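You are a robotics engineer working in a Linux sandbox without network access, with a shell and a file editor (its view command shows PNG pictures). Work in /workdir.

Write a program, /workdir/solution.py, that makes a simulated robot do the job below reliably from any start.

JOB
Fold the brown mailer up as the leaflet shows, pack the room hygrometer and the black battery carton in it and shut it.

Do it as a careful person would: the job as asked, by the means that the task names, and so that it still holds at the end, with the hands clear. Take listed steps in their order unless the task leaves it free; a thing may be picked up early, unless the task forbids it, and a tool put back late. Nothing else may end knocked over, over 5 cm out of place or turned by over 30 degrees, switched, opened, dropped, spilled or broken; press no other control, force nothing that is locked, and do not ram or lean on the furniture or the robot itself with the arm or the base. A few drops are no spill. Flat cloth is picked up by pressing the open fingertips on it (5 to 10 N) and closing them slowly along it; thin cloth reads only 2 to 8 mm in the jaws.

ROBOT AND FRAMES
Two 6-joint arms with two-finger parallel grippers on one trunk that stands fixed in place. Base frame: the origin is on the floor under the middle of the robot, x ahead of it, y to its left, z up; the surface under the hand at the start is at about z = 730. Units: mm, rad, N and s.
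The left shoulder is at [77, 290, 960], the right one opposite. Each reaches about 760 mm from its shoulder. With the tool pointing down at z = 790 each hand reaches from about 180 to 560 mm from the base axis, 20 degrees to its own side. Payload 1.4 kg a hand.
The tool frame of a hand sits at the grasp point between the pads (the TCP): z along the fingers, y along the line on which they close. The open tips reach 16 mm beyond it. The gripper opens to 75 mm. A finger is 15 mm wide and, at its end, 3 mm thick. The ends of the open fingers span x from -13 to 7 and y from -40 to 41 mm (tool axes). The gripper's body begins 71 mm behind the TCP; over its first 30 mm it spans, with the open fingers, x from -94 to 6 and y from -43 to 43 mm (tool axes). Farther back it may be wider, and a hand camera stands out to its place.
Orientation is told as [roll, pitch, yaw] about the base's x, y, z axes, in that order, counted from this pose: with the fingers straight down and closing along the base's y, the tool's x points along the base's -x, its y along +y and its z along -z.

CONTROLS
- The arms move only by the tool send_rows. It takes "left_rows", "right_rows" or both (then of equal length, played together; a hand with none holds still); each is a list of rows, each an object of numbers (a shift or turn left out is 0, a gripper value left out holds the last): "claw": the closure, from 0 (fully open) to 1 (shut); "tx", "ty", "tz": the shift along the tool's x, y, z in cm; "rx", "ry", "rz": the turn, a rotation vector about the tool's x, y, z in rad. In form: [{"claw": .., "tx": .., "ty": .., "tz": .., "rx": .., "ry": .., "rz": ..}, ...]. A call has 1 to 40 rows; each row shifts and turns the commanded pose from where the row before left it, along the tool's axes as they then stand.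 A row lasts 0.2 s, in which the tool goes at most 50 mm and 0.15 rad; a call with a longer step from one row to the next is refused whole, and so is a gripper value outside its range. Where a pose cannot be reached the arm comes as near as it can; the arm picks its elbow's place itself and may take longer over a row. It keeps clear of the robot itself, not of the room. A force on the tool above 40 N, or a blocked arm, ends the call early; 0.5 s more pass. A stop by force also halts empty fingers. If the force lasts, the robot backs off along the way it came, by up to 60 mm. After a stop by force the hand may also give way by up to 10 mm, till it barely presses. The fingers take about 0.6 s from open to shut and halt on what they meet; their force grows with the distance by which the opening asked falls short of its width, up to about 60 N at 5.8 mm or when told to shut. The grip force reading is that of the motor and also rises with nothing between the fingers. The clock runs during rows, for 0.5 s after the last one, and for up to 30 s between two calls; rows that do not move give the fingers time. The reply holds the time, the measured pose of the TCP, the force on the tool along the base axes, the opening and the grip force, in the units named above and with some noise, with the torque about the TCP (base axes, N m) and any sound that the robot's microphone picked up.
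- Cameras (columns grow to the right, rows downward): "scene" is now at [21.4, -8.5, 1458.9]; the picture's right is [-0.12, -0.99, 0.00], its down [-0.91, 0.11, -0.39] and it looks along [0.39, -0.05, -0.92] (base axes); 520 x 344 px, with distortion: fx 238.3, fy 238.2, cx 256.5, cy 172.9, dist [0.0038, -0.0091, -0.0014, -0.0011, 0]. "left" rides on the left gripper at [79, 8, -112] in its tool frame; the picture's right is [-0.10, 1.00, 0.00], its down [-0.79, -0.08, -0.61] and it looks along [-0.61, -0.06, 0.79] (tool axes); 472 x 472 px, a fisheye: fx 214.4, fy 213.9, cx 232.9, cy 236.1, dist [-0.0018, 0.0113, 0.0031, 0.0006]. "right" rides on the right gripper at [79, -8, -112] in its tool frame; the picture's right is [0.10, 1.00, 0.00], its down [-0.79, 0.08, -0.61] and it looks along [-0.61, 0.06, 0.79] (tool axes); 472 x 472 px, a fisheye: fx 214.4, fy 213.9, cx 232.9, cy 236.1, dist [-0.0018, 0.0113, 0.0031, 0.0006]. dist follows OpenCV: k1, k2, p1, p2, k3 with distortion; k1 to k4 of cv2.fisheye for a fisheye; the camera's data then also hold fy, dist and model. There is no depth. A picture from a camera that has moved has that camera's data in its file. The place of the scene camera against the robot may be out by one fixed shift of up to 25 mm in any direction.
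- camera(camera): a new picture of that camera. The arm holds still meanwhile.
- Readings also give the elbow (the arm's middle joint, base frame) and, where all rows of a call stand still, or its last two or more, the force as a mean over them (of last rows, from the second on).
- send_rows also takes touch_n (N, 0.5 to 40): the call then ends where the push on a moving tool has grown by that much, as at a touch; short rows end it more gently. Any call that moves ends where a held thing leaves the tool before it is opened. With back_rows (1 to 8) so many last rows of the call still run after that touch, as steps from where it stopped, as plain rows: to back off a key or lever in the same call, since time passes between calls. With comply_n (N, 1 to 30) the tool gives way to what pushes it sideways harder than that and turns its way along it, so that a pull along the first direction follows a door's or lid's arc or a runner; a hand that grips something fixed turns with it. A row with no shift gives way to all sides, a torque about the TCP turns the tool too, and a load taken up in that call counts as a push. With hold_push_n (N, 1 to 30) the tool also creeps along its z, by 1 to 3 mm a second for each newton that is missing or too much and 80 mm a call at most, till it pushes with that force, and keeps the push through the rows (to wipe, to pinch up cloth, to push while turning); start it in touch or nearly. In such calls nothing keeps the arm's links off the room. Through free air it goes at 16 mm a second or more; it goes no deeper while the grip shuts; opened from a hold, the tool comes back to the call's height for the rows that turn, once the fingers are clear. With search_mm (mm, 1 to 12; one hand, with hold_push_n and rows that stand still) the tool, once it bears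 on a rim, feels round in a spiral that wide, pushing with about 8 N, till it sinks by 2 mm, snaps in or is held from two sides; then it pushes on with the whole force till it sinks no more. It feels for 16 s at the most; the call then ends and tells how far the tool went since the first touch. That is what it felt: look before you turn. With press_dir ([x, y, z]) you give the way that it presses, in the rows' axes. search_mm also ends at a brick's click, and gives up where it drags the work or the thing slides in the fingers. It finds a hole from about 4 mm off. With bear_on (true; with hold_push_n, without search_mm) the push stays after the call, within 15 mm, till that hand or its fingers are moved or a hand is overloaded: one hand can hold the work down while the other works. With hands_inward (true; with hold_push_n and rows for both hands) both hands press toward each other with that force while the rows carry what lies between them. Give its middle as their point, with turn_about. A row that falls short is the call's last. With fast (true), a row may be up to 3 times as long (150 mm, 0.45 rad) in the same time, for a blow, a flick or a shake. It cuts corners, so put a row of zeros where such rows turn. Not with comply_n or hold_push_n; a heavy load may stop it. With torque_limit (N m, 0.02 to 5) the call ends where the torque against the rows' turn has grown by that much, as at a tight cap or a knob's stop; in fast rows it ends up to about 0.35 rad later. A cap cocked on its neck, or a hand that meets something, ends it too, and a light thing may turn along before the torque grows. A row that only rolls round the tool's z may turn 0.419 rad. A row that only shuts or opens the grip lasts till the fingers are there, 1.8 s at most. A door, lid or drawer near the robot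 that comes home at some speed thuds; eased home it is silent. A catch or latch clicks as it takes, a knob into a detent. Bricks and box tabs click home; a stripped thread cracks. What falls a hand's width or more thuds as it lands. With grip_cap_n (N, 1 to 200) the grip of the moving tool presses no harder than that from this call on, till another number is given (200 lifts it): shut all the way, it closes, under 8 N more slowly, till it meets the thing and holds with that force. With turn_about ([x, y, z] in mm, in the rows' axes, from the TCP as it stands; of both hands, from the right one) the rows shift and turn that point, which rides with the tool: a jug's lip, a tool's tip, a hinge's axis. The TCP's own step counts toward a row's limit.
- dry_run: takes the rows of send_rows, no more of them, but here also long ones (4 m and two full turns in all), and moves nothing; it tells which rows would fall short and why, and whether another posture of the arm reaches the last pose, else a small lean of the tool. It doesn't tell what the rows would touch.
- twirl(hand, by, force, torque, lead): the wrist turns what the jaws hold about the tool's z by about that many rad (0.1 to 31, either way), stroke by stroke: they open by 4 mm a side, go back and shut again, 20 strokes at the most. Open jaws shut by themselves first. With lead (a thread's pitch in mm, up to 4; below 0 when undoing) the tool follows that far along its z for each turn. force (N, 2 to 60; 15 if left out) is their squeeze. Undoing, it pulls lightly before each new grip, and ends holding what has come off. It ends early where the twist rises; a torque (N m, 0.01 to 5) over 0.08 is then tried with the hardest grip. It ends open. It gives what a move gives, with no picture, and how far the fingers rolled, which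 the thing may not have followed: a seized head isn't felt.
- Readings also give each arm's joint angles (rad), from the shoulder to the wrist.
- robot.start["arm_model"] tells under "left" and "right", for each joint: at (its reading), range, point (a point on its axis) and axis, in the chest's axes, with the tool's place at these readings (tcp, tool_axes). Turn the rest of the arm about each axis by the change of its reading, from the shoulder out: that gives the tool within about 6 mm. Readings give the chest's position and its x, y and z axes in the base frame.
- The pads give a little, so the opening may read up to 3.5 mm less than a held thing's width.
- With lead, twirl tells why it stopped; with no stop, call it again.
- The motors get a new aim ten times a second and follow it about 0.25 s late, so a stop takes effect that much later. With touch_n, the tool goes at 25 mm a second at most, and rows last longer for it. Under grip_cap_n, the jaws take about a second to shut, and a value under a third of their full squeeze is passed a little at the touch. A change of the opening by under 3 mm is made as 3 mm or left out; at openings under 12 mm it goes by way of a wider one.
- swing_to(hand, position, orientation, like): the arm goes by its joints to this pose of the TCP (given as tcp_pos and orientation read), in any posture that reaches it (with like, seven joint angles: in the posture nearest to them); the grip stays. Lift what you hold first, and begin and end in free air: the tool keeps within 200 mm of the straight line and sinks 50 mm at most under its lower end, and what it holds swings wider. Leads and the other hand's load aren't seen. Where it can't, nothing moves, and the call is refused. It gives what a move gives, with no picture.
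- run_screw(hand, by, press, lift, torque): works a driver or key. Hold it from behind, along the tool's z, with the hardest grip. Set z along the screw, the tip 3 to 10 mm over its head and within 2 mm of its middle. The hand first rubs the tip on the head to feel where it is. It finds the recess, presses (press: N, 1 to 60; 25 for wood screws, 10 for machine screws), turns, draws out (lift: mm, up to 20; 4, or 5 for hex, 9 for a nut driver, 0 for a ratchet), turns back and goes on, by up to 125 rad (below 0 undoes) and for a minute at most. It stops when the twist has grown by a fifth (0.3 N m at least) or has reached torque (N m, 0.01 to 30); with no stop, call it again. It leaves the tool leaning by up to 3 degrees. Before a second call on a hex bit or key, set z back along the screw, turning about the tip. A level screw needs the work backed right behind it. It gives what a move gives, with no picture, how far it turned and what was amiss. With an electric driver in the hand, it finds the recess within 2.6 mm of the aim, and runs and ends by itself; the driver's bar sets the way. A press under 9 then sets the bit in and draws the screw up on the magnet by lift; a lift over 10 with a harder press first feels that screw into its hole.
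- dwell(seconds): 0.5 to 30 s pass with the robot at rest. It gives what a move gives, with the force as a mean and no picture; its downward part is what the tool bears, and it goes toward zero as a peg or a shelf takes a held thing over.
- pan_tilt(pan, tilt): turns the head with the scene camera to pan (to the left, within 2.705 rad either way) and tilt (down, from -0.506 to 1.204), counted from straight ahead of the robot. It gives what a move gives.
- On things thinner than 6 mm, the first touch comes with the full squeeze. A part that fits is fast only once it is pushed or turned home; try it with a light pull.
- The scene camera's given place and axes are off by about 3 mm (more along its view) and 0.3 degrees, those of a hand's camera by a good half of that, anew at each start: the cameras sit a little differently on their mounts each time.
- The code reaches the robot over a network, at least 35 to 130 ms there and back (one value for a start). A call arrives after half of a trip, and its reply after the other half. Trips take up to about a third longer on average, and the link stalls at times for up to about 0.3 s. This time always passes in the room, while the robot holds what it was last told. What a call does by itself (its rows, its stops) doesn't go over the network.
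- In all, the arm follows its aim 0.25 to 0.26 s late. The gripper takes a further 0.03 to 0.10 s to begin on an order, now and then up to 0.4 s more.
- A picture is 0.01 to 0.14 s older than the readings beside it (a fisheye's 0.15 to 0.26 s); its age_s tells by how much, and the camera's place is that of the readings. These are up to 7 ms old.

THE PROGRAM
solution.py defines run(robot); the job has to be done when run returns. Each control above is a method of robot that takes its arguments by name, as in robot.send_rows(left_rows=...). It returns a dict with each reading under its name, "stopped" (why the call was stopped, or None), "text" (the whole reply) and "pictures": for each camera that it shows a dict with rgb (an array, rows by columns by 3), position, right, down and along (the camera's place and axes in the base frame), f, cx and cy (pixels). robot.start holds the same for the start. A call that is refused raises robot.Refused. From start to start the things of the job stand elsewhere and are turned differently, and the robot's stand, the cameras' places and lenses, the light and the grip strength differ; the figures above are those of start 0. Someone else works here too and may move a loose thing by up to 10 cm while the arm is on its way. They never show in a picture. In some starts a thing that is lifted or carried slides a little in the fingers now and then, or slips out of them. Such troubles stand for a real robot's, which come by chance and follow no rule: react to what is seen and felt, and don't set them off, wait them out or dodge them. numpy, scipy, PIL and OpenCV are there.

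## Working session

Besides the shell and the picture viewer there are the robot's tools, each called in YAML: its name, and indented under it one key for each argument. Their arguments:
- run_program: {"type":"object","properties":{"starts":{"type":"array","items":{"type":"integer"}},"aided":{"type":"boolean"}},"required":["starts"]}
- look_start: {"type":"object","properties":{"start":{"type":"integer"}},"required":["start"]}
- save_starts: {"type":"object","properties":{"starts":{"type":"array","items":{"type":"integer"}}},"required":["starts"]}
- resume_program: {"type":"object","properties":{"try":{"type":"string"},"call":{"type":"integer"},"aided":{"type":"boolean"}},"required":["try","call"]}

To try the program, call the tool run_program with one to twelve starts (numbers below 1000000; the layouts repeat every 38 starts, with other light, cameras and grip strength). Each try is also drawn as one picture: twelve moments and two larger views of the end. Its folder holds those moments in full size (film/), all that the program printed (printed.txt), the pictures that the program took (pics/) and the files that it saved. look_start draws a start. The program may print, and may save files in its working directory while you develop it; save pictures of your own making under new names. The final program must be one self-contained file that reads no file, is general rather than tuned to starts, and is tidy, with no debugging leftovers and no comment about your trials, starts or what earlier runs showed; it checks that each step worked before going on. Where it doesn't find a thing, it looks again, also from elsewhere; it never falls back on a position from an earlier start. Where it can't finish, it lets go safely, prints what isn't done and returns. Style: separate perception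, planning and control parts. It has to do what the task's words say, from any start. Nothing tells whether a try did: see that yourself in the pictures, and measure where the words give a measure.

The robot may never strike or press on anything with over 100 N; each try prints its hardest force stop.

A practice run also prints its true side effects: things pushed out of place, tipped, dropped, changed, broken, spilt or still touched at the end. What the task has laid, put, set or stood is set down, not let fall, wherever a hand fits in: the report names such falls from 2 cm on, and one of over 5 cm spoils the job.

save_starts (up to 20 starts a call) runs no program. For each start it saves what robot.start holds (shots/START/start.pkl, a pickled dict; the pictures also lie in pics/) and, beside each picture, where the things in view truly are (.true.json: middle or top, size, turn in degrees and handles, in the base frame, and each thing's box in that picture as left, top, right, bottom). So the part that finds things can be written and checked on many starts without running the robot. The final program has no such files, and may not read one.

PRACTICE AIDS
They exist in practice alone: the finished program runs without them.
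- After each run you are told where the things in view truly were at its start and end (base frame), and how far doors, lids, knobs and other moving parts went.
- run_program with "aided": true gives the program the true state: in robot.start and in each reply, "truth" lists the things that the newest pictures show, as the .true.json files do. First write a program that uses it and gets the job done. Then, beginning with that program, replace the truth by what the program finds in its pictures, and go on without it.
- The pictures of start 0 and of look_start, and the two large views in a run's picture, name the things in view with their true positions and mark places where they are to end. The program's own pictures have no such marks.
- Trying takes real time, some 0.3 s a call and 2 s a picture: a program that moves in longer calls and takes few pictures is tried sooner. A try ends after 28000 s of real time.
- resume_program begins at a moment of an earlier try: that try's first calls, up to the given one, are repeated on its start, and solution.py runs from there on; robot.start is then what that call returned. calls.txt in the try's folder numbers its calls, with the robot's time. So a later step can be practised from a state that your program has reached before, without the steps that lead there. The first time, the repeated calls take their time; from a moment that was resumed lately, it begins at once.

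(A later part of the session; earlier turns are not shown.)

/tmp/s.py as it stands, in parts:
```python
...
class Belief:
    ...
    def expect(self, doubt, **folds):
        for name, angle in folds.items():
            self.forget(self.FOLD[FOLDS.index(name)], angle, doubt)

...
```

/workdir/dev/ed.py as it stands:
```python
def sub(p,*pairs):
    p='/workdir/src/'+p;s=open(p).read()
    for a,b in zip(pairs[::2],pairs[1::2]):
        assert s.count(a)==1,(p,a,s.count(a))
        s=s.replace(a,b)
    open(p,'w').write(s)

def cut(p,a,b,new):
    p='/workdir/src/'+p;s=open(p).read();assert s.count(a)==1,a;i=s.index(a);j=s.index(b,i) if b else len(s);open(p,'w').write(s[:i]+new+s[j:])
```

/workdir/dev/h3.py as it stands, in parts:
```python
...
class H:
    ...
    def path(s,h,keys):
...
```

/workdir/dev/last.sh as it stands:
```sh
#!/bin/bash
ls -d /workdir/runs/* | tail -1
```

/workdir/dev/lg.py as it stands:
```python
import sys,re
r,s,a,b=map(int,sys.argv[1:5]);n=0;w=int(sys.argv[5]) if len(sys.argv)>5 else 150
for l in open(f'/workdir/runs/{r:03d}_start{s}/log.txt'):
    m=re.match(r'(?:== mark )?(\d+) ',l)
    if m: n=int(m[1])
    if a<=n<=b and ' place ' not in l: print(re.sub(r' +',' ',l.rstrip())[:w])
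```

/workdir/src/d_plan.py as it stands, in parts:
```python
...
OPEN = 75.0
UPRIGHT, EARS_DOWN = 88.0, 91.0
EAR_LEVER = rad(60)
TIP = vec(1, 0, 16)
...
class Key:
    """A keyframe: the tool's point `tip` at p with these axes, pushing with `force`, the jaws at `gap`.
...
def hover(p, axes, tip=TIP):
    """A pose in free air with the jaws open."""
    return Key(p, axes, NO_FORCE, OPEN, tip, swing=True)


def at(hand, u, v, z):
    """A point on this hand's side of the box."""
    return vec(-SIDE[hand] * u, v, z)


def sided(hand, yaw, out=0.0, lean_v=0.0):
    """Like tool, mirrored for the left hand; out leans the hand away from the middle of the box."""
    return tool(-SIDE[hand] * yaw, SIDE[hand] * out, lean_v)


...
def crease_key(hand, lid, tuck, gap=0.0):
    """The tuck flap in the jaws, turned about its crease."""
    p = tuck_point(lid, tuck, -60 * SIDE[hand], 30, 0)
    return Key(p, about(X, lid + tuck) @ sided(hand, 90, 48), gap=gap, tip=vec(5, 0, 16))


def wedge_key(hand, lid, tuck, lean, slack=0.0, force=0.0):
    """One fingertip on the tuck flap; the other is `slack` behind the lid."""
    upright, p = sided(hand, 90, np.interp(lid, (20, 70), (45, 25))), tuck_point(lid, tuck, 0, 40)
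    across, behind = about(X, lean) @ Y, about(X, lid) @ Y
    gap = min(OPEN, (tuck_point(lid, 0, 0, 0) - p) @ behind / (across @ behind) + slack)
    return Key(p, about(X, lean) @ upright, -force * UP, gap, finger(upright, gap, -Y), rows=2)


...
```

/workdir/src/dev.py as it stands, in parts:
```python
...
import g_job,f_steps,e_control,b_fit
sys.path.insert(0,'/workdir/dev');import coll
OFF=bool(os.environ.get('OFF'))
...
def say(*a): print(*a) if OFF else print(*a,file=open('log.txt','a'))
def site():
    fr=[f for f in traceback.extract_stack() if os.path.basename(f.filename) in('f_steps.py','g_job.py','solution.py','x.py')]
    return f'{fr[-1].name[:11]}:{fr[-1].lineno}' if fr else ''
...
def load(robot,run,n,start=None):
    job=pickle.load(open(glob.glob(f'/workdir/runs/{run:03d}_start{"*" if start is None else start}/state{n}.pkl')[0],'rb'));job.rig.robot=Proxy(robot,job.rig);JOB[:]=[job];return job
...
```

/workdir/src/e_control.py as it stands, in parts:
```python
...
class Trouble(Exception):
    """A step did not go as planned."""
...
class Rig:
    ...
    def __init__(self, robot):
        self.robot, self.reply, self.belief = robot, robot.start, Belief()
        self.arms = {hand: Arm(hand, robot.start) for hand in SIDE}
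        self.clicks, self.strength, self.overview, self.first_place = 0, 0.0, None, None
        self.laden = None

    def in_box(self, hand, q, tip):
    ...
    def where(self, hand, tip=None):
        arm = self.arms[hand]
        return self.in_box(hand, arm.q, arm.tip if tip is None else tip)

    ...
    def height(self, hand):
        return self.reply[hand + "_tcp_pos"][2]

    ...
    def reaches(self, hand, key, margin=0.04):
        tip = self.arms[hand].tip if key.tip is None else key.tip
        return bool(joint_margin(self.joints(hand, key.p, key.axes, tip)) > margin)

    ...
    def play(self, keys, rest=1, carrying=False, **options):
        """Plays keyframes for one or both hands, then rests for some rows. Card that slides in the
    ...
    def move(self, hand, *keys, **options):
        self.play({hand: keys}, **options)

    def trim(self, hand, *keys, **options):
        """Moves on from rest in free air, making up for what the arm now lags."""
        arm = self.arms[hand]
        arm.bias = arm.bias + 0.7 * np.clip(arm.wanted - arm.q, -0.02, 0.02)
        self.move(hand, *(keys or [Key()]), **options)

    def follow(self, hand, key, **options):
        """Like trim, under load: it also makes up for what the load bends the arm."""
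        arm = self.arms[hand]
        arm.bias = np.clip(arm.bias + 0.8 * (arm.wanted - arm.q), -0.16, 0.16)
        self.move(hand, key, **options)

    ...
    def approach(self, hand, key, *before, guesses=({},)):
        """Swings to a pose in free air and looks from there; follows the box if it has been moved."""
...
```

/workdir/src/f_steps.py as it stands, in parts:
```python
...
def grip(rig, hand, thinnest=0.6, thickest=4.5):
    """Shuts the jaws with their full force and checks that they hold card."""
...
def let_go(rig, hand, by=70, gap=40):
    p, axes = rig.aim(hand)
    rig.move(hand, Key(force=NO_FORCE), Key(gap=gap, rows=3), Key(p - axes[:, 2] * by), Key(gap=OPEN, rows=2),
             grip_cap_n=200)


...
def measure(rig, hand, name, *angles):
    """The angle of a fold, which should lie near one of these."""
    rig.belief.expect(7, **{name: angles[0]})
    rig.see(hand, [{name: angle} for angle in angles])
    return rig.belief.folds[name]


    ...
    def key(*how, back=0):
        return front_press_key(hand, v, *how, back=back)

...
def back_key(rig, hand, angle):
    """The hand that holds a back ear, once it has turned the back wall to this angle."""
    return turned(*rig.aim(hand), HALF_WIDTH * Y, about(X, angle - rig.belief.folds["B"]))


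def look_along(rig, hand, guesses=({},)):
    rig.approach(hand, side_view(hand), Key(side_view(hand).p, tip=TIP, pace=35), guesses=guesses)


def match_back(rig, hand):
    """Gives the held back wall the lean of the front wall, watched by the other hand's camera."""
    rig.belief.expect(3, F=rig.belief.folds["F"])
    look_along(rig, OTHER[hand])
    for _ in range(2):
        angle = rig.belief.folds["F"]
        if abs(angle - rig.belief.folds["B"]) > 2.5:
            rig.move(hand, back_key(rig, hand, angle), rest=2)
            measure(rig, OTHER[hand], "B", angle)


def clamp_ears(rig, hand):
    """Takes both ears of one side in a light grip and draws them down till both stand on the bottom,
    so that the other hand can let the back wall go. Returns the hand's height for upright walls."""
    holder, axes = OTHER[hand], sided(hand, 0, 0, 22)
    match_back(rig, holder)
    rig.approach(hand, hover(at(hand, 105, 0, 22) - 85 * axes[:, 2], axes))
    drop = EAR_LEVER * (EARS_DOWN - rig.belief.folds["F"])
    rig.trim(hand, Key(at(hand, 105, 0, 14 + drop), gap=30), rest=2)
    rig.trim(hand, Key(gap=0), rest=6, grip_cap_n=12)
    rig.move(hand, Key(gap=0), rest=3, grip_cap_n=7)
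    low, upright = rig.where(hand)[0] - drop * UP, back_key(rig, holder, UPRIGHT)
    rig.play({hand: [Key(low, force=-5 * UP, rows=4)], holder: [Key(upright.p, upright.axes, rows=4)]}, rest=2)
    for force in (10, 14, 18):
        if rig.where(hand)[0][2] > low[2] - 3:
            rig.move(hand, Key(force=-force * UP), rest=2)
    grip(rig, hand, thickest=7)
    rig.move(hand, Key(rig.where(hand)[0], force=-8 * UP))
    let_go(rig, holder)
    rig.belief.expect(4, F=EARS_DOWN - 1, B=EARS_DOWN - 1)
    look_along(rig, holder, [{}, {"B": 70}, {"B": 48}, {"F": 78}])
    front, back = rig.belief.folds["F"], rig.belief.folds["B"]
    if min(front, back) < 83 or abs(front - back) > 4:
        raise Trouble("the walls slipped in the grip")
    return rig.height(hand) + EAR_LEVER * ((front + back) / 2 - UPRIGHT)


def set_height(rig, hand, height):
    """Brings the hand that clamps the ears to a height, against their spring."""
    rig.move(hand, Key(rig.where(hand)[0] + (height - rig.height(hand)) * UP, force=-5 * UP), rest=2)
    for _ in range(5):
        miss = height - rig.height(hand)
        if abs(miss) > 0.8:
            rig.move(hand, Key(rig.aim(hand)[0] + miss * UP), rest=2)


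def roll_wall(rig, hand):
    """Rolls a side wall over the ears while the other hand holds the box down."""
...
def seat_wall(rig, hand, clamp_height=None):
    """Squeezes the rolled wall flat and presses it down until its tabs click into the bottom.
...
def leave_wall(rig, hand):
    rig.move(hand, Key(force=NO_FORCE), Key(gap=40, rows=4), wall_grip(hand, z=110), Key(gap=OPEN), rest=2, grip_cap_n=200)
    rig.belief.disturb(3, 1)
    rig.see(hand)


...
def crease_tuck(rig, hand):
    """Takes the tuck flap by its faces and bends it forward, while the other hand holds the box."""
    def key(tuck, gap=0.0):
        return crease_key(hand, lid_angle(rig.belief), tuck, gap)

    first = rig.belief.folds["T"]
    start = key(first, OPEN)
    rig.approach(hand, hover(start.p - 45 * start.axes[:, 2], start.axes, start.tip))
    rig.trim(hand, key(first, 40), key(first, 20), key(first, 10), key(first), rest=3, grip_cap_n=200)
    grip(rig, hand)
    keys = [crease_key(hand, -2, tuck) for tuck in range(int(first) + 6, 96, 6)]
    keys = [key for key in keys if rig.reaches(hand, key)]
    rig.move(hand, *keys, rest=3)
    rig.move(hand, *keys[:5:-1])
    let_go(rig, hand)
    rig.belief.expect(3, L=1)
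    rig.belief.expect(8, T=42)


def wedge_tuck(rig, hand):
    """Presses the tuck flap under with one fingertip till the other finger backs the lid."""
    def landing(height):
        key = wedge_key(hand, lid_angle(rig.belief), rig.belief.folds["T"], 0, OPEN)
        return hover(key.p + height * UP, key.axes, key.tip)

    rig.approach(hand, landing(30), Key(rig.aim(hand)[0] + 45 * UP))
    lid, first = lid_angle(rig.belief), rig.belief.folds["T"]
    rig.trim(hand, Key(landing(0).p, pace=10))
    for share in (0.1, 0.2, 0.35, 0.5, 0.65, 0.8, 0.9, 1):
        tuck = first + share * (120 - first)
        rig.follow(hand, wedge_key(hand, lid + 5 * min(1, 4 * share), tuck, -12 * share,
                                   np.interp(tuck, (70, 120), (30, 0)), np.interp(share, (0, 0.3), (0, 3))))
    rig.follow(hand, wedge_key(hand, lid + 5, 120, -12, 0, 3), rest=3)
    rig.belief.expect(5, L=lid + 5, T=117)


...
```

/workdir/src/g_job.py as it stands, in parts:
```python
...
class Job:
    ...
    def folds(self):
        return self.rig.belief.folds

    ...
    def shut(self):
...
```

```bash
cd /workdir; cat $(sh dev/last.sh)/log.txt | cut -c1-200
```

```text
250 hold_wing:532 l -92,2,154 e3,1,2 F-2,-1,1 g75 box-3,-3,1,y-1   
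251 LOOK l q0.76 c2 n33 tip -92,4,153 box-2,-1,1,y-0  ri~92(97)
252 hold_wing:533 l -96,46,111 e0,1,-2 F-2,-3,-1 g2/53 box-3,0,2,y-0 lw=91  
253 hold_wing:535 l -95,43,107 e1,-2,-6 F-1,-3,11 g2/53 box-3,0,2,y-0   
254 swing_wing:525 l -111,47,109 e1,-3,-5 F4,3,4 g2/53 box-3,0,1,y-0 B=90 lw=54  
== mark 254   crease_tuck 405,-77,-89 t530
255 crease_tuck:557 r 93,72,253 e-1,1,-1 F1,1,0 g75 box-3,0,1,y-0   
256 LOOK r q0.78 c2 n34 tip 94,71,252 box-2,-1,1,y0  rt~78(82) ri~92(97)
257 crease_tuck:558 r 61,66,221 e1,-2,-3 F2,1,1 g2/53 box-2,-2,2,y0   
258 crease_tuck:562 r 61,38,201 e1,-4,0 F1,-1,3 g2/53 box-3,-2,1,y0 T=76 [carton 37,-11,11,y90]  
259 crease_tuck:563 r 61,49,216 e1,-3,-1 F1,-3,0 g2/53 box-3,-1,2,y0 T=41  
260 let_go:24 r 113,18,251 e1,-3,-2 F0,2,-2 g75 box-3,-2,2,y0 T=39  
== mark 260   wedge_tuck 406,-76,-89 t550
261 wedge_tuck:575 r 0,43,251 e0,-2,-4 F1,-4,-3 g75 box-3,-2,1,y0   
262 LOOK r q0.77 c2 n16 tip 1,45,251 box-2,-1,1,y-0  L~4(0) T~39(39) rt~78(82) ri~92(97)
263 wedge_tuck:577 r 2,39,226 e2,2,1 F0,6,2 g75 box-2,-1,1,y-0 T=47  
264 wedge_tuck:580 r 1,38,219 e1,10,-1 F1,6,3 g60 box-4,-2,1,y-1 T=53 [ometer -49,-9,13,y90]  
265 wedge_tuck:580 r -2,24,214 e-2,5,0 F1,6,4 g63 box-4,-3,1,y-1 T=68  
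266 wedge_tuck:580 r -1,12,205 e-1,-1,-1 F0,0,4 g69 box-4,-3,1,y-1 T=80  
267 wedge_tuck:580 r 0,12,196 e0,0,-1 F0,0,4 g66 box-4,-3,1,y-1 T=90  
268 wedge_tuck:580 r 2,6,186 e2,-6,-2 F0,1,2 g60 box-4,-3,1,y-1 T=47  
269 wedge_tuck:580 r 2,10,178 e2,-4,-2 F1,-3,1 g52 box-6,-6,1,y-3 F=90 T=45 lw=57 [carton 33,-17,11,y87]  
270 wedge_tuck:580 r 2,15,176 e2,0,1 F1,-5,1 g46 box-6,-7,2,y-4 T=35  
271 wedge_tuck:580 r 1,22,180 e1,4,10 F0,0,0 g38/5 box-7,-8,2,y-4 T=26  ['stopped in row 3 (right hand): the held thing left the tool;']
272 wedge_tuck:580 l -110,44,108 e0,-5,-5 F3,3,2 g2/53 r 2,22,179 e2,4,9 F0,-3,7 g38/6 box-7,-8,1,y-4   
273 wedge_tuck:582 r 0,21,179 e0,3,9 F1,0,12 g39/8 box-7,-8,1,y-4   
274 swing_wing:525 l -94,40,107 e3,0,-3 F-2,-1,8 g2/54 box-7,-8,2,y-4 lw=93 [ometer -53,-12,13,y88]  
275 leave_wing:542 l -250,-9,144 e-3,-5,-5 F3,2,0 g40 box-7,-8,2,y-4 L=-2 T=32  
276 leave_wing:543 l -559,-126,240 e-1,-1,-1 F2,-3,-1 g75 box-9,-6,2,y-6  [carton 29,-19,12,y85]  
== mark 276   close_lid 405,-75,-89 t579
277 close_lid:589 r -18,-39,82 e-18,10,21 r4,3,2 F0,-2,8 g42/8 box-23,0,1,y-4 L=56 T=41 [ometer -69,-1,13,y87] [carton 17,-11,11,y86]  
278 close_lid:592 r -16,-1,106 e-16,21,14 r5,4,0 F-1,-1,5 g67/2 box-25,9,1,y-4 L=59 T=-8 [ometer -71,9,13,y86] [carton 16,-1,11,y86]  
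279 close_lid:594 r -16,-13,75 e-16,13,7 r3,4,1 F-1,0,6 g67/3 box-25,8,1,y-4 L=81 T=-45  
280 close_lid:595 r -11,-22,63 e-11,4,-5 F-2,3,8 g67/4 box-21,5,1,y-3 L=89 T=-52 [ometer -67,4,13,y88] [carton 20,-5,11,y88]  
281 close_lid:596 r -1,-26,143 e-1,-5,-7 F0,-1,-2 g75 box-20,4,1,y-2 L=51 T=-9  
282 LOOK r q0.51 c2 n38 s7,6,12,-4 tip -1,-34,143 box-21,-3,1,y-1  L~65(51) T~91(-9) ri~92(97)
EXC Trouble('the lid does not stay shut') ['run:6', 'shut:155']
```

```bash
cd /workdir; grep -h 'wedge_tuck\|close_lid' runs/079*/log.txt runs/078*/log.txt | cut -c1-150 | tail -36; cat > /tmp/e2.py <<'E'
import sys; sys.path.insert(0,'/workdir/dev')
from ed import sub, cut
cut('f_steps.py','def match_back','def set_height','''def match_back(rig, hand):
    """Leans the held back wall a little farther out than the front wall, watched by the other hand's
    camera: in the clamp the front ear creeps, and so falls behind."""
    rig.belief.expect(3, F=rig.belief.folds["F"])
    look_along(rig, OTHER[hand])
    for _ in range(3):
        angle = rig.belief.folds["F"] - rig.ear_creep
        if abs(angle - rig.belief.folds["B"]) > 1.5:
            rig.move(hand, back_key(rig, hand, angle), rest=2)
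            measure(rig, OTHER[hand], "B", angle)


def clamp_ears(rig, hand):
    """Takes both ears of one side in one grip and draws them down till the front and the back wall
    stand, so that the other hand can let go. Returns the hand's height for upright walls."""
    holder, axes = OTHER[hand], sided(hand, 0, 0, 22)
    match_back(rig, holder)
    rig.approach(hand, hover(at(hand, 105, 0, 18) - 85 * axes[:, 2], axes))
    drop, lag = EAR_LEVER * (UPRIGHT - 1 - rig.belief.folds["B"]), rig.belief.folds["F"] - rig.belief.folds["B"]
    rig.trim(hand, Key(at(hand, 105, 0, 7 + drop), gap=30), rest=2)
    rig.trim(hand, Key(gap=0), rest=6, grip_cap_n=12)
    low, upright = rig.where(hand)[0] - drop * UP, back_key(rig, holder, UPRIGHT - 1)
    rig.play({hand: [Key(low, force=-5 * UP, rows=4)], holder: [Key(upright.p, upright.axes, rows=4)]}, rest=2)
    for _ in range(3):
        if rig.where(hand)[0][2] - low[2] > 1.5:
            rig.follow(hand, Key(), rest=2)
    grip(rig, hand, thickest=7)
    rig.move(hand, Key(force=-8 * UP))
    let_go(rig, holder)
    rig.belief.expect(4, F=UPRIGHT, B=UPRIGHT)
    look_along(rig, holder, [{}, {"B": 70}, {"B": 48}, {"F": 78}])
    front, back = rig.belief.folds["F"], rig.belief.folds["B"]
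    if min(front, back) < 82:
        raise Trouble("the walls slipped in the grip")
    if abs(front - back) > 4:
        rig.ear_creep = lag + back - front
        raise Trouble("the walls stand unevenly in the grip")
    return rig.height(hand) + EAR_LEVER * ((front + back) / 2 - UPRIGHT)


''')
sub('d_plan.py','UPRIGHT, EARS_DOWN = 88.0, 91.0\n','UPRIGHT = 88.0\n')
sub('e_control.py','        self.laden = None\n','        self.laden, self.ear_creep = None, 4.5\n')
sub('f_steps.py','''wedge_key(hand, lid + 5 * min(1, 4 * share), tuck, -12 * share,
                                   np.interp(tuck, (70, 120), (30, 0)), np.interp(share, (0, 0.3), (0, 3))))
    rig.follow(hand, wedge_key(hand, lid + 5, 120, -12, 0, 3), rest=3)
    rig.belief.expect(5, L=lid + 5, T=117)''','''wedge_key(hand, lid, tuck, -12 * share, np.interp(tuck, (70, 120), (30, 0)),
                                   np.interp(share, (0, 0.3), (0, 3))))
    rig.follow(hand, wedge_key(hand, lid, 120, -12, 0, 3), rest=3)
    rig.belief.expect(5, L=lid, T=117)''')
sub('f_steps.py','''    rig.belief.expect(3, L=1)
    rig.belief.expect(8, T=42)''','''    rig.belief.expect(8, T=42)''')
sub('f_steps.py','keys = [crease_key(hand, -2, tuck) for tuck in range(int(first) + 6, 96, 6)]\n    keys = [key for key in keys if rig.reaches(hand, key)]','keys = [key(tuck) for tuck in range(int(first) + 6, 96, 6) if rig.reaches(hand, key(tuck))]')
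E
python3 /tmp/e2.py; cat > solution.py <<'E'
import sys; sys.path.insert(0,'/workdir/src')
from dev import *
@guard
def run(robot):
    job=load(robot,82,149,16); rig=job.rig; hand='right'; rig.ear_creep=4.5
    h=f_steps.clamp_ears(rig,'left'); say(h,rig.height('left'),rig.belief.folds['F'],rig.belief.folds['B'],rig.ang['F'],rig.ang['B'])
    f_steps.roll_wall(rig,hand)
    f_steps.seat_wall(rig,hand,h)
    leave_wall(rig,hand)
E
```

```text
313 wedge_tuck:414 r 1,42,250 e1,1,-3 F2,-6,-2 g75 box0,4,1,y0   
315 wedge_tuck:416 r -1,43,226 e-1,-1,0 F0,1,2 g75 box0,3,1,y0 T=41  
316 wedge_tuck:419 r 2,18,216 e2,3,0 F0,3,1 g60 box0,3,2,y0,t1 L=9 T=43  
317 wedge_tuck:419 r 1,-11,199 e1,1,-1 F-1,4,2 g66 box0,3,1,y0 L=20 T=50  
318 wedge_tuck:419 r 0,-15,188 e0,-2,-4 F1,-1,3 g70 box0,3,1,y0 L=25  
319 wedge_tuck:419 r 0,-16,186 e0,-2,2 F1,0,5 g67 box0,3,1,y0 T=52  
320 wedge_tuck:419 r -1,-20,178 e-1,-8,3 F1,-1,5 g63 box0,3,1,y0 L=29 T=56  
321 wedge_tuck:419 r -3,-15,169 e-3,-6,2 F0,-3,5 g55 box0,5,1,y0 L=35 T=50  
322 wedge_tuck:419 r -3,-4,167 e-3,1,4 F1,-4,4 g48 box-1,5,1,y0 T=39  
323 wedge_tuck:419 r 2,8,156 e2,9,-3 F1,-2,2 g41 box-1,5,1,y0   
324 wedge_tuck:421 r 1,7,157 e1,9,-2 F-1,2,2 g41 box-1,5,2,y0   
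== mark 324   close_lid 382,8,-85 t606
325 close_lid:428 r -3,-45,70 e-3,5,9 F1,-2,9 g41 box1,-16,1,y-1 L=87 T=33 lw=91 rw=89 [carton 51,-28,11,y-92] [d roof -39,-20,11,y-177]  
326 close_lid:431 r 6,-29,82 e6,-7,-9 F3,-2,1 g65 box0,-21,1,y0 L=83 [d roof -39,-25,11,y-176]  
327 close_lid:433 r 9,-39,65 e9,-12,-3 r-3,-2,0 F2,-2,14 g64 box0,-21,1,y0 L=87  
328 close_lid:434 r 9,-41,62 e9,-15,-6 r-3,-2,0 F2,-1,20 g64 box0,-21,1,y0   
329 close_lid:435 r 0,-22,152 e0,1,2 F0,0,-3 g73 box-2,-15,1,y-1 L=54 [d roof -42,-17,11,y-177]  grep: runs/079*/log.txt: No such file or directory
```

resume_program:
  try: "082_start16"
  call: 149
  aided: true

```text
start 16: the program ran to its end; ended at 340 s after 32 calls; force stops 1, the hardest at 40 N; side effects: pk box left front ear is still touched; pk box left back ear is still touched; pk box right side is still touched; pk box right inner is still touched; picture: runs/087_start16/film.png
truly, at the start (base frame, mm): brown mailer middle [425.0, 52.0, 731.0], turned 161.0 degrees; room hygrometer middle [396.0, 329.0, 740.0], turned -5.0 degrees; brown mailer inside top [423.0, 49.0, 733.0], turned 161.0 degrees; black battery carton middle [415.0, -328.0, 738.0], turned 134.0 degrees; brown mailer right outer wall middle [292.0, 97.0, 731.0], turned to 0.0 degrees (shut 90.0, open 0.0); brown mailer right wall top middle [259.0, 108.0, 731.0], turned to 0.0 degrees (shut 90.0, open 0.0); brown mailer right front ear middle [328.0, 187.0, 731.0], turned to -0.0 degrees (shut 90.0, open 0.0); brown mailer right inner wall middle [226.0, 119.0, 731.0], turned to 0.0 degrees (shut 90.0, open 0.0); brown mailer right lid wing middle [248.0, -95.0, 731.0], turned to 0.0 degrees (shut 90.0, open 0.0); brown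 mailer right back ear middle [266.0, 4.0, 731.0], turned to 0.0 degrees (shut 90.0, open 0.0); brown mailer front wall middle [456.0, 145.0, 731.0], turned to 0.0 degrees (shut 90.0, open 0.0); brown mailer lid middle [362.0, -132.0, 731.0], turned to 0.0 degrees (shut 90.0, open 0.0); brown mailer back wall middle [393.0, -41.0, 731.0], turned to -0.0 degrees (shut 90.0, open 0.0); brown mailer tuck flap middle [333.0, -220.0, 731.0], turned to -0.0 degrees (shut 90.0, open 0.0); brown mailer left lid wing middle [476.0, -172.0, 731.0], turned to 0.0 degrees (shut 90.0, open 0.0); brown mailer left outer wall middle [557.0, 7.0, 731.0], turned to 0.0 degrees (shut 90.0, open 0.0)
truly, at the end (base frame, mm): brown mailer middle [397.0, 40.0, 731.0], turned -91.0 degrees; room hygrometer middle [396.0, 329.0, 740.0], turned -5.0 degrees; brown mailer inside top [401.0, 40.0, 733.0], turned -91.0 degrees; black battery carton middle [415.0, -328.0, 738.0], turned 134.0 degrees; brown mailer right inner wall middle [395.0, -62.0, 765.0], turned to 107.9 degrees (shut 90.0, open 0.0); brown mailer right outer wall middle [395.0, -68.0, 763.0], turned to 89.9 degrees (shut 90.0, open 0.0); brown mailer right wall top middle [395.0, -65.0, 796.0], turned to 72.3 degrees (shut 90.0, open 0.0); brown mailer left front ear middle [362.0, 145.0, 763.0], turned to 91.4 degrees (shut 90.0, open 0.0); brown mailer right front ear middle [356.0, -64.0, 763.0], turned to 89.6 degrees (shut 90.0, open 0.0); brown mailer right back ear middle [432.0, -66.0, 763.0], turned to 89.6 degrees (shut 90.0, open 0.0); brown mailer left outer wall middle [401.0, 180.0, 732.0], turned to 0.7 degrees (shut 90.0, open 0.0); brown mailer left back ear middle [438.0, 143.0, 763.0], turned to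 91.5 degrees (shut 90.0, open 0.0); brown mailer left wall top middle [402.0, 215.0, 732.0], turned to 0.0 degrees (shut 90.0, open 0.0); brown mailer left inner wall middle [403.0, 249.0, 733.0], turned to 0.0 degrees (shut 90.0, open 0.0); brown mailer front wall middle [329.0, 42.0, 763.0], turned to 87.0 degrees (shut 90.0, open 0.0); brown mailer right lid wing middle [465.0, -82.0, 861.0], turned to 1.2 degrees (shut 90.0, open 0.0)
truly, parts that move: brown mailer right outer wall turns from 90 (shut) to 0 (open) degrees: 0 at the start, 0 to 90.4 on the way, 89.9 at the end; brown mailer right wall top turns from 90 (shut) to 0 (open) degrees: 0 at the start, 0 to 99 on the way, 72.3 at the end; brown mailer right front ear turns from 90 (shut) to 0 (open) degrees: -0 at the start, -0 to 90 on the way, 89.6 at the end; brown mailer right inner wall turns from 90 (shut) to 0 (open) degrees: 0 at the start, 0 to 107.9 on the way, 107.9 at the end; brown mailer right lid wing turns from 90 (shut) to 0 (open) degrees: 0 at the start, 0 to 1.2 on the way, 1.2 at the end; brown mailer right back ear turns from 90 (shut) to 0 (open) degrees: 0 at the start, 0 to 92.1 on the way, 89.6 at the end; brown mailer front wall turns from 90 (shut) to 0 (open) degrees: 0 at the start, 0 to 87.1 on the way, 87 at the end; brown mailer lid turns from 90 (shut) to 0 (open) degrees: 0 at the start, -1.2 to 0 on the way, -1.2 at the end
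```

```bash
cd /workdir; cat $(sh dev/last.sh)/log.txt | cut -c1-200; cat > solution.py <<'E'
import sys; sys.path.insert(0,'/workdir/src')
from dev import *
@guard
def run(robot):
    job=load(robot,82,249,2); rig=job.rig
    job.shut()
E
```

```text
150 look_along:306 l -161,-21,120 e0,-1,-2 F0,-5,-1 g75 box1,0,1,y1   
151 LOOK l q0.69 c3 n83 tip -159,-15,121 box3,6,1,y1 
152 clamp_ears:326 l -105,-33,95 e0,-1,-1 F1,3,-1 g75 box3,6,1,y1   
153 LOOK l q0.66 c4 n97 tip -107,-34,93 box2,4,1,y0 
154 clamp_ears:328 l -105,-3,17 e0,-3,-1 F-1,-2,1 g30 box2,4,1,y0   
155 clamp_ears:329 l -104,1,19 e1,1,1 F0,-3,2 g2/58 box2,4,2,y0 lbe=92  
156 clamp_ears:331 l -103,-1,8 e2,-3,0 F-1,-1,8 g3/10 r 102,29,24 e-4,2,-2 r0,3,-1 F0,-3,10 g2/58 box2,4,1,y0 B=89 F=87  
157 grip:16 l -103,-1,8 e1,-3,0 F1,-1,10 g3/22 box2,4,1,y0   
158 grip:17 l -103,-1,8 e2,-3,0 F0,-2,9 g2/58 box2,4,1,y0   
159 clamp_ears:336 l -103,-2,8 e2,-3,-1 F0,1,13 g2/58 box2,4,1,y0   
160 let_go:24 r 106,-13,74 e3,2,-8 F-1,2,-1 g75 box2,5,1,y0   
161 look_along:306 r 162,-20,112 e2,0,-7 F0,-3,0 g75 box2,5,1,y0   
162 LOOK r q0.64 c2 n81 s52,23,18,48 tip 160,-21,113 box2,5,1,y0 
751.9984189594926 751.9 87.27645005043378 88.91151631633285 87.0 88.9
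163 reach_under:230 r 262,-6,50 e1,2,-5 F0,0,3 g75 box2,5,1,y0   
164 LOOK r q0.66 c4 n67 tip 258,-10,51 box1,4,1,y0 
165 reach_under:231 r 266,-2,46 e1,6,1 F-2,-2,1 g0/40 box2,4,1,y0   
166 reach_under:233 r 270,-3,21 e0,5,-1 F-1,-2,1 g0/40 box2,4,1,y0   
167 reach_under:234 l -106,-1,10 e0,-3,1 F2,1,2 g2/58 box1,3,16,y0,t8 lo=8  
168 reach_under:235 r 215,-5,11 e0,3,0 F1,0,2 g0/41 box0,2,16,y0,t8   
169 reach_under:236 l -103,-1,8 e2,-2,0 F-2,-3,10 g2/58 box2,4,2,y-1 lo=1 ri=5 ro=12 rt=6  
170 roll_wall:363 l -102,-1,8 e2,-2,0 F-6,-5,12 g3/58 box2,4,1,y-1   
171 roll_wall:365 r 181,-3,95 e0,5,2 F2,0,-2 g11 box2,4,1,y-1 ri=8 ro=46 rt=9  
172 roll_wall:365 r 82,-12,108 e-1,-4,-5 F4,-4,3 g64 box2,4,1,y-1 rfe=90 ri=13 ro=90 rt=21  
173 roll_wall:365 r 59,-12,62 e4,-4,-14 F-1,0,3 g75 box2,4,1,y-1 rt=88  
174 roll_wall:365 r 59,-9,42 e3,-1,-7 F0,0,0 g62 box2,4,1,y-1 ri=23 rt=99  
175 roll_wall:365 r 69,-6,27 e-1,2,-1 F2,-3,2 g41 box2,4,1,y-1 rbe=90 ri=44  
176 roll_wall:365 r 86,-5,20 e-6,3,3 F7,-2,4 g23/56 box2,4,1,y-1 ri=67 rt=95  
177 roll_wall:367 l -104,1,9 e1,-1,0 F1,3,8 g2/58 box2,4,2,y-1 ri=69  
178 seat_wall:374 r 94,-4,20 e-6,4,2 F0,0,0 g28 box2,4,2,y-1 ri=62 rt=97  
179 set_height:351 l -103,1,9 e1,0,1 F-1,0,2 g2/58 box2,4,1,y-1   
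180 set_height:355 l -103,1,8 e1,0,1 F-1,0,7 g2/58 box2,4,1,y-1   
181 seat_wall:379 r 102,-3,21 e-2,5,3 F-1,0,2 g9/51 box1,5,1,y0 ri=108 rt=72  ['stopped in row 7 (left hand): the force on the tool passed i']
EXC Trouble('stopped in row 7 (left hand): the force on the tool passed its limit at 40 N (the readings are from after the stop); the commanded pose is now the measured one') ['run:8', 'seat_wall:379'
```

resume_program:
  try: "082_start2"
  call: 249
  aided: true

```text
start 2: the program ran to its end; ended at 599 s after 33 calls; force stops 0; side effects: none; picture: runs/088_start2/film.png
truly, at the start (base frame, mm): brown mailer middle [386.0, -88.0, 731.0], turned -110.0 degrees; room hygrometer middle [356.0, 325.0, 740.0], turned 175.0 degrees; brown mailer inside top [390.0, -89.0, 733.0], turned -110.0 degrees; black battery carton middle [393.0, -377.0, 738.0], turned -125.0 degrees; brown mailer right outer wall middle [337.0, -219.0, 731.0], turned to 0.0 degrees (shut 90.0, open 0.0); brown mailer right wall top middle [325.0, -252.0, 731.0], turned to 0.0 degrees (shut 90.0, open 0.0); brown mailer right inner wall middle [314.0, -284.0, 731.0], turned to 0.0 degrees (shut 90.0, open 0.0); brown mailer left front ear middle [342.0, 72.0, 731.0], turned to -0.0 degrees (shut 90.0, open 0.0); brown mailer right front ear middle [249.0, -181.0, 731.0], turned to -0.0 degrees (shut 90.0, open 0.0); brown mailer right back ear middle [430.0, -248.0, 731.0], turned to 0.0 degrees (shut 90.0, open 0.0); brown mailer front wall middle [294.0, -54.0, 731.0], turned to 0.0 degrees (shut 90.0, open 0.0); brown mailer left outer wall middle [434.0, 43.0, 731.0], turned to 0.0 degrees (shut 90.0, open 0.0); brown mailer back wall middle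 [478.0, -122.0, 731.0], turned to -0.0 degrees (shut 90.0, open 0.0); brown mailer left wall top middle [447.0, 76.0, 731.0], turned to 0.0 degrees (shut 90.0, open 0.0); brown mailer left inner wall middle [458.0, 108.0, 731.0], turned to 0.0 degrees (shut 90.0, open 0.0); brown mailer right lid wing middle [528.0, -269.0, 731.0], turned to 0.0 degrees (shut 90.0, open 0.0)
truly, at the end (base frame, mm): brown mailer middle [398.0, -76.0, 731.0], turned -83.0 degrees; room hygrometer middle [384.0, -30.0, 743.0], turned 8.0 degrees; brown mailer inside top [402.0, -76.0, 733.0], turned -83.0 degrees; black battery carton middle [393.0, -118.0, 741.0], turned 7.0 degrees; blue plug middle [424.0, -500.0, 736.0], turned 0.0 degrees; spacer middle [434.0, 550.0, 743.0], turned -90.0 degrees; shield roof middle [445.0, 448.0, 738.0], turned -90.0 degrees; red plug middle [463.0, -528.0, 736.0], turned 0.0 degrees; spacer middle [478.0, 550.0, 743.0], turned -90.0 degrees; yellow plug middle [502.0, -500.0, 736.0], turned 0.0 degrees; right peg strip middle [500.0, 550.0, 736.0], turned -90.0 degrees; thumb nut middle [518.0, 480.0, 737.0], turned -90.0 degrees; thumb nut middle [518.0, 420.0, 737.0], turned -90.0 degrees; spacer middle [522.0, 550.0, 743.0], turned -90.0 degrees; shield base middle [465.0, 660.0, 787.0], turned -90.0 degrees; green plug middle [541.0, -530.0, 735.0], turned 0.0 degrees
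truly, parts that move: brown mailer right outer wall turns from 90 (shut) to 0 (open) degrees: 0 at the start, 0 to 89.6 on the way, 89.6 at the end; brown mailer right wall top turns from 90 (shut) to 0 (open) degrees: 0 at the start, 0 to 82 on the way, 82 at the end; brown mailer right inner wall turns from 90 (shut) to 0 (open) degrees: 0 at the start, 0 to 97.3 on the way, 97.3 at the end; brown mailer left front ear turns from 90 (shut) to 0 (open) degrees: -0 at the start, -0 to 89.6 on the way, 89.6 at the end; brown mailer right front ear turns from 90 (shut) to 0 (open) degrees: -0 at the start, -0 to 89.6 on the way, 89.6 at the end; brown mailer right back ear turns from 90 (shut) to 0 (open) degrees: 0 at the start, 0 to 0 on the way, 0 at the end; brown mailer front wall turns from 90 (shut) to 0 (open) degrees: 0 at the start, 0 to 89.5 on the way, 89.2 at the end; brown mailer left outer wall turns from 90 (shut) to 0 (open) degrees: 0 at the start, 0 to 89.6 on the way, 89.6 at the end
```

```bash
cd /workdir; cat $(sh dev/last.sh)/log.txt | cut -c1-200
```

```text
250 hold_wing:535 l -92,2,154 e3,1,2 F-2,-1,1 g75 box-3,-3,1,y-1   
251 LOOK l q0.76 c2 n33 tip -92,4,153 box-2,-1,1,y-0  ri~92(97)
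252 hold_wing:536 l -96,45,111 e0,0,-3 F-1,-2,-1 g2/53 box-3,0,2,y-0 lw=91  
253 hold_wing:538 l -95,43,106 e1,-2,-7 F0,-3,10 g2/53 box-3,0,3,y-0,t1 L=2  
254 swing_wing:528 l -111,46,108 e1,-3,-5 F4,3,3 g2/53 box-3,0,1,y-0 B=90 L=0 lw=54  
== mark 254   crease_tuck 405,-77,-89 t530
255 crease_tuck:560 r 93,74,255 e0,3,1 F0,1,-2 g75 box-3,0,1,y-0   
256 LOOK r q0.77 c2 n35 tip 95,73,255 box-2,-1,1,y-0  ri~92(97)
257 crease_tuck:561 r 60,67,220 e0,-1,-4 F1,1,1 g2/53 box-2,-2,2,y-0   
258 crease_tuck:564 r 61,36,200 e1,-2,-1 F-1,1,3 g2/53 box-2,-2,1,y-0 T=76  
259 crease_tuck:565 r 62,47,215 e2,-2,-2 F0,-3,0 g2/53 box-2,-2,2,y-0 T=42  
260 let_go:24 r 113,11,246 e1,-7,-6 F-1,0,-2 g75 box-2,-2,2,y-0 T=39  
== mark 260   wedge_tuck 406,-76,-89 t550
261 wedge_tuck:576 r 0,42,253 e0,-1,-1 F1,-6,-1 g75 box-2,-2,2,y-0   
262 LOOK r q0.49 c1 n23 tip 1,42,254 box-2,-2,2,y-1  T~48(39) rt~78(82) ri~92(97)
263 wedge_tuck:578 r 1,40,225 e1,1,3 F0,5,2 g75 box-2,-2,2,y-1 T=44  
264 wedge_tuck:581 r 1,41,218 e1,5,0 F0,5,3 g64 box-2,-2,2,y-1 T=50  
265 wedge_tuck:581 r -1,40,212 e-1,7,-2 F0,-2,1 g67 box-3,-3,1,y-2 T=56 [carton 37,-13,11,y89]  
266 wedge_tuck:581 r -2,34,208 e-2,4,0 F0,1,4 g67 box-3,-3,1,y-2 T=66  
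267 wedge_tuck:581 r -2,24,202 e-2,-4,2 F0,2,5 g63 box-3,-3,1,y-2 T=79  
268 wedge_tuck:581 r 1,18,194 e1,-10,2 F0,0,4 g57 box-3,-3,1,y-2 T=90  
269 wedge_tuck:581 r 0,23,187 e0,-6,2 F1,-2,5 g50 box-3,-3,1,y-2 T=101  
270 wedge_tuck:581 r 0,27,180 e0,-3,0 F1,-5,4 g44 box-3,-3,1,y-2 F=90 T=112  
271 wedge_tuck:581 r 1,31,176 e1,-2,0 F0,-5,4 g37 box-3,-2,2,y-1 T=120  
272 wedge_tuck:583 r 1,31,175 e1,-1,0 F1,-1,5 g37 box-3,-2,2,y-1   
273 swing_wing:528 l -95,43,107 e2,-3,-7 F-4,-4,8 g2/53 box4,8,2,y4,t1 L=2 T=122 lw=83 [ometer -42,-2,14,y95,t1] [carton 44,3,12,y94,t1]  
274 leave_wing:545 l -247,3,151 e0,0,-1 F2,2,0 g40 box8,12,1,y3 T=124 lw=81 [ometer -37,1,13,y94] [carton 48,5,11,y93]  
275 leave_wing:546 l -559,-119,241 e0,3,0 F2,-2,-2 g73 box8,12,1,y3   
== mark 275   close_lid 406,-76,-88 t577
276 close_lid:590 r 0,-52,60 e0,-2,-1 F-1,0,4 g41/3 box2,-11,1,y6 L=71 T=133 li=88 lt=92 lw=89 [ometer -44,-24,13,y97] [carton 44,-16,11,y96]  
277 close_lid:593 r -1,-12,92 e-1,10,1 F1,-1,2 g65 box0,-7,1,y5 L=68 T=103 [ometer -46,-20,13,y96]  
278 close_lid:595 r -1,-20,66 e-1,6,-2 F0,1,5 g65 box0,-8,1,y5 L=88 T=92  
279 close_lid:596 r 2,-23,60 e2,3,-8 F1,1,13 g65 box0,-8,1,y5 L=91 T=89  
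280 close_lid:597 r 0,-20,149 e0,2,-1 F0,0,-2 g75 box0,-8,1,y5   
281 LOOK r q0.86 c3 n30 s30,39,26,22 tip -2,-16,149 box0,-4,1,y-0  L~85(91) T~84(89) rt~78(82) ri~92(97) lt~83(92) li~99(88)
282 shut:156 l -567,-60,241 e1,3,1 F-2,3,1 g73 r 384,-182,238 e-1,-1,-1 F0,0,-3 g75 box0,-4,1,y-0  [spacer -601,239,13,y-7]  
END 282 ro=90 rt=82 ri=97 lfe=90 rfe=90 rbe=90 F=89 lo=90 B=91 lt=92 li=88 rw=93 lbe=90 L=91 lw=89 T=89
```

```bash
cd /workdir; python3 dev/lg.py 082 24 128 185 210 | grep -v 'lambda\|rise:\|take_stock\|overlook'; grep -h 'press_front:' runs/082_start{2,16,27}/log.txt | cut -c1-170
```

```text
128 LOOK l q0.53 c1 n109 tip -115,-27,68 box2,3,2,y0
129 LOOK r q0.57 c0 n129 tip 117,-48,68 box2,3,2,y0
130 drag:105 l -112,-15,72 e1,-2,-1 F-1,-3,0 g75 r 113,-20,71 e1,-3,-1 F2,-3,1 g75 box2,3,2,y0
131 LOOK l q0.51 c1 n125 tip -111,-16,72 box3,3,2,y0
132 LOOK r q0.57 c2 n138 tip 111,-20,73 box2,3,2,y0
133 drag:112 l -114,-17,4 e-1,-4,1 F1,-1,11 g0/44 r 113,-24,2 e1,-7,-1 F-1,0,7 g0/44 box2,3,1,y0
134 drag:115 l -112,-23,4 e1,1,0 F-1,4,6 g0/45 r 111,-36,3 e-2,2,1 F-1,6,6 g0/44 box3,-2,1,y-1
135 drag:122 l -112,-22,70 e0,2,0 F1,1,-2 g75 r 115,-36,70 e5,0,0 F1,-1,-2 g75 box3,-2,2,y-1
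136 LOOK l q0.52 c0 n118 tip -113,-18,69 box2,3,2,y0
137 LOOK r q0.57 c0 n133 tip 116,-29,69 box2,3,2,y-0
138 raise_front:55 l -462,-108,239 e0,-1,-2 F1,0,-2 g75 box2,3,2,y-0
== mark 138 pinch_front 386,21,-89 t220
139 pinch_front:152 r 73,-136,30 e3,-2,0 F0,0,1 g75 box2,3,2,y-0
140 LOOK r q0.56 c2 n108 tip 74,-137,31 box2,3,2,y-0
141 pinch_front:153 r 72,-129,12 e2,-1,0 F0,0,0 g58 box2,3,2,y-0
142 pinch_front:154 r 76,-124,-5 e6,-14,-5 F-2,-1,24 g58 box2,4,2,y-0
143 pinch_front:158 r 76,-124,-5 e6,-14,-5 F-1,-2,25 g58 box2,4,2,y-0
144 pinch_front:158 r 77,-122,-4 e7,-11,-5 F-1,-6,24 g58 box2,4,2,y-0
145 pinch_front:159 r 77,-118,-5 e7,-8,-5 F-1,-3,24 g47/5 box2,4,2,y-0 F=44
146 pinch_front:162 r 75,-63,-3 e5,-5,-6 F-1,-1,22 g35/3 box2,4,2,y-0 F=59
147 pinch_front:163 r 74,-55,-4 e4,3,-7 F-1,0,21 g18/4 box2,4,2,y-0 F=80
148 pinch_front:164 r 76,-49,-12 e6,9,-14 r3,-2,3 F-1,-3,14 g5/19 box3,3,2,y1 F=120
149 pinch_front:176 r 77,-64,3 e7,-8,3 F-1,1,7 g53 box3,3,2,y1 F=74
150 pinch_front:177 r 74,-49,9 e4,-4,-14 F1,-6,3 g2/42 box1,14,1,y2 F=128
151 pinch_front:178 r 68,-65,87 e-2,2,1 F0,0,-2 g75 box6,0,2,y1 F=71
152 LOOK r q0.62 c1 n130 s76,72,32,27 tip 62,-63,88 box1,2,2,y-0 F~70(71)
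== mark 152 set_front 384,16,-88 t249
== mark 152 press_front 384,16,-88 t249
153 press_front:213 r 71,-18,53 e1,-2,-1 F2,-4,0 g75 box1,2,2,y-0
154 LOOK r q0.65 c6 n114 tip 70,-13,56 box0,5,2,y-0
155 press_front:214 r 66,-24,8 e-4,7,5 F-1,0,0 g12 box-5,30,2,y-1 F=124 ['stopped in row 25 (right hand): the held thing left the tool']
156 press_front:214 l -470,-94,243 e-1,-1,2 F0,1,1 g75 r 66,-20,5 e-4,10,2 F1,0,7 g12 box-5,35,1,y-1 ['stopped in row 8 (right hand): the arm was blocked (hand on ']
!! Trouble in setting the front wall upright: stopped in row 8 (right hand): the arm was blocked (hand on something outside); the commanded pose is now the measured one ['set_front:63', '<genexpr>:63', 'press_f
157 press_front:214 l -479,-99,223 e-10,-6,-18 r1,4,-1 F-1,3,1 g75 r 66,-21,5 e0,0,0 F0,-1,6 g12 box-5,35,1,y-1
158 let_go:24 r 70,44,31 e-13,27,-19 r7,3,1 F-2,3,-3 g74 box-1,88,2,y4 F=78 CLEAR 194,422,2
162 LOOK s q0.60 c9 n153 at 460,21,-85 box2,9,2,y1 F~74(75)
164 LOOK l q0.44 c0 n126 s11,-26,-25,-8,-4 tip -125,-150,208 box2,8,2,y0 F~76(75)
167 LOOK r q0.58 c0 n109 s46,9,10,38,39 tip 92,-174,210 box2,7,2,y0 F~75(75)
== mark 168 set_front 462,21,-84 t291
== mark 168 press_front 462,21,-84 t291
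169 press_front:213 r 68,-12,54 e-2,-1,-2 F2,-5,0 g74 box2,7,2,y0
170 LOOK r q0.65 c4 n108 tip 69,-17,53 box2,5,2,y0
171 press_front:214 r 53,-10,28 e-17,16,25 r8,-1,1 F-1,2,4 g57 box-3,18,1,y0 F=94 CLEAR 187,403,1 ['stopped in row 14 (right hand): the force on the tool passed']
!! Trouble in setting the front wall upright: stopped in row 14 (right hand): the force on the tool passed its limit at 48 N (the readings are from after the stop); the commanded pose is now the measured ['set_
172 press_front:214 r 59,-19,19 e5,-9,-9 F2,-8,-1 g57 box-5,20,4,y0,t2 F=97 CLEAR 187,403,1
173 let_go:24 r 52,57,52 e-21,48,-29 r11,3,1 F-2,3,-2 g75 box2,54,7,y2,t4 B=3 CLEAR 272,404,0 ['stopped in row 11 (right hand): the arm was blocked (hand on']
177 LOOK s q0.64 c3 n153 at 510,21,-81 box3,6,2,y-0 F~74(93) B~0(4) L~-0(4)
179 LOOK l q0.57 c2 n102 s37,5,5,23,25 tip -142,-191,207 box3,6,2,y-0 F~76(75) L~-0(4)
182 LOOK r q0.56 c0 n103 s36,7,20,25,37 tip 73,-227,209 box3,7,2,y-0 F~74(75) L~-0(4)
== mark 183 set_front 510,21,-81 t325
== mark 183 press_front 510,21,-81 t325
184 press_front:213 r 58,17,50 e-12,30,-6 r6,2,0 F3,-8,-1 g75 box0,7,2,y-0 F=64 L=0 CLEAR 161,411,2
185 LOOK r q0.09 BAD c5 n117 tip 58,17,50 box0,7,2,y-0 F~74(64)
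185 LOOK r q0.19 BAD c6 n119 tip 58,17,50 box0,7,2,y-0 F~74(64)
31 press_front:213 r 72,-18,55 e2,0,0 F2,-2,0 g75 box-3,-3,2,y0   
33 press_front:214 r 74,-38,2 e4,-6,-1 F0,-7,17 g12/7 box-2,-1,1,y0 F=138 lfe=-4 rfe=-4  
34 press_front:217 r 70,-26,85 e0,-1,2 F1,1,-1 g74 box-2,-1,2,y0 F=77 lfe=-1 rfe=-1  
36 press_front:213 r 73,-14,54 e3,-3,-2 F1,-2,0 g74 box-2,0,2,y-0   
38 press_front:214 r 74,-30,4 e4,-6,1 F0,-7,18 g16/7 box-2,0,1,y0 F=140 lfe=-8 rfe=-8  
39 press_front:217 r 70,-13,84 e0,5,2 F1,1,-1 g74 box-2,0,1,y0 F=81 lfe=0 rfe=0  
77 press_front:213 r 74,-17,53 e4,0,-3 F3,-1,0 g75 box2,2,2,y-0   
79 press_front:214 r 72,-38,9 e2,-8,7 F-1,0,2 g16 box2,5,1,y-0 F=133  ['stopped in row 23 (right hand): the held thing left the tool']
80 press_front:214 l -370,-261,242 e1,-2,2 F3,-1,-2 g75 r 74,-34,2 e4,-3,0 F-1,-6,20 g13/8 box2,5,1,y-0 F=140 lfe=-7 rfe=-7  
81 press_front:217 r 69,-20,79 e-1,4,-4 F2,1,-2 g74 box2,7,1,y1 F=80 lfe=-1 rfe=-1  
39 press_front:213 r 73,-15,53 e3,2,-2 F2,-2,0 g75 box0,-1,2,y0   
41 press_front:214 r 73,-35,2 e3,-4,-1 F0,-7,18 g13/7 box0,2,1,y0 F=138 lfe=-5 rfe=-5  
42 press_front:217 r 67,-23,85 e-3,1,2 F0,1,-2 g73 box0,2,1,y0 F=78 lfe=-1 rfe=-1  
```

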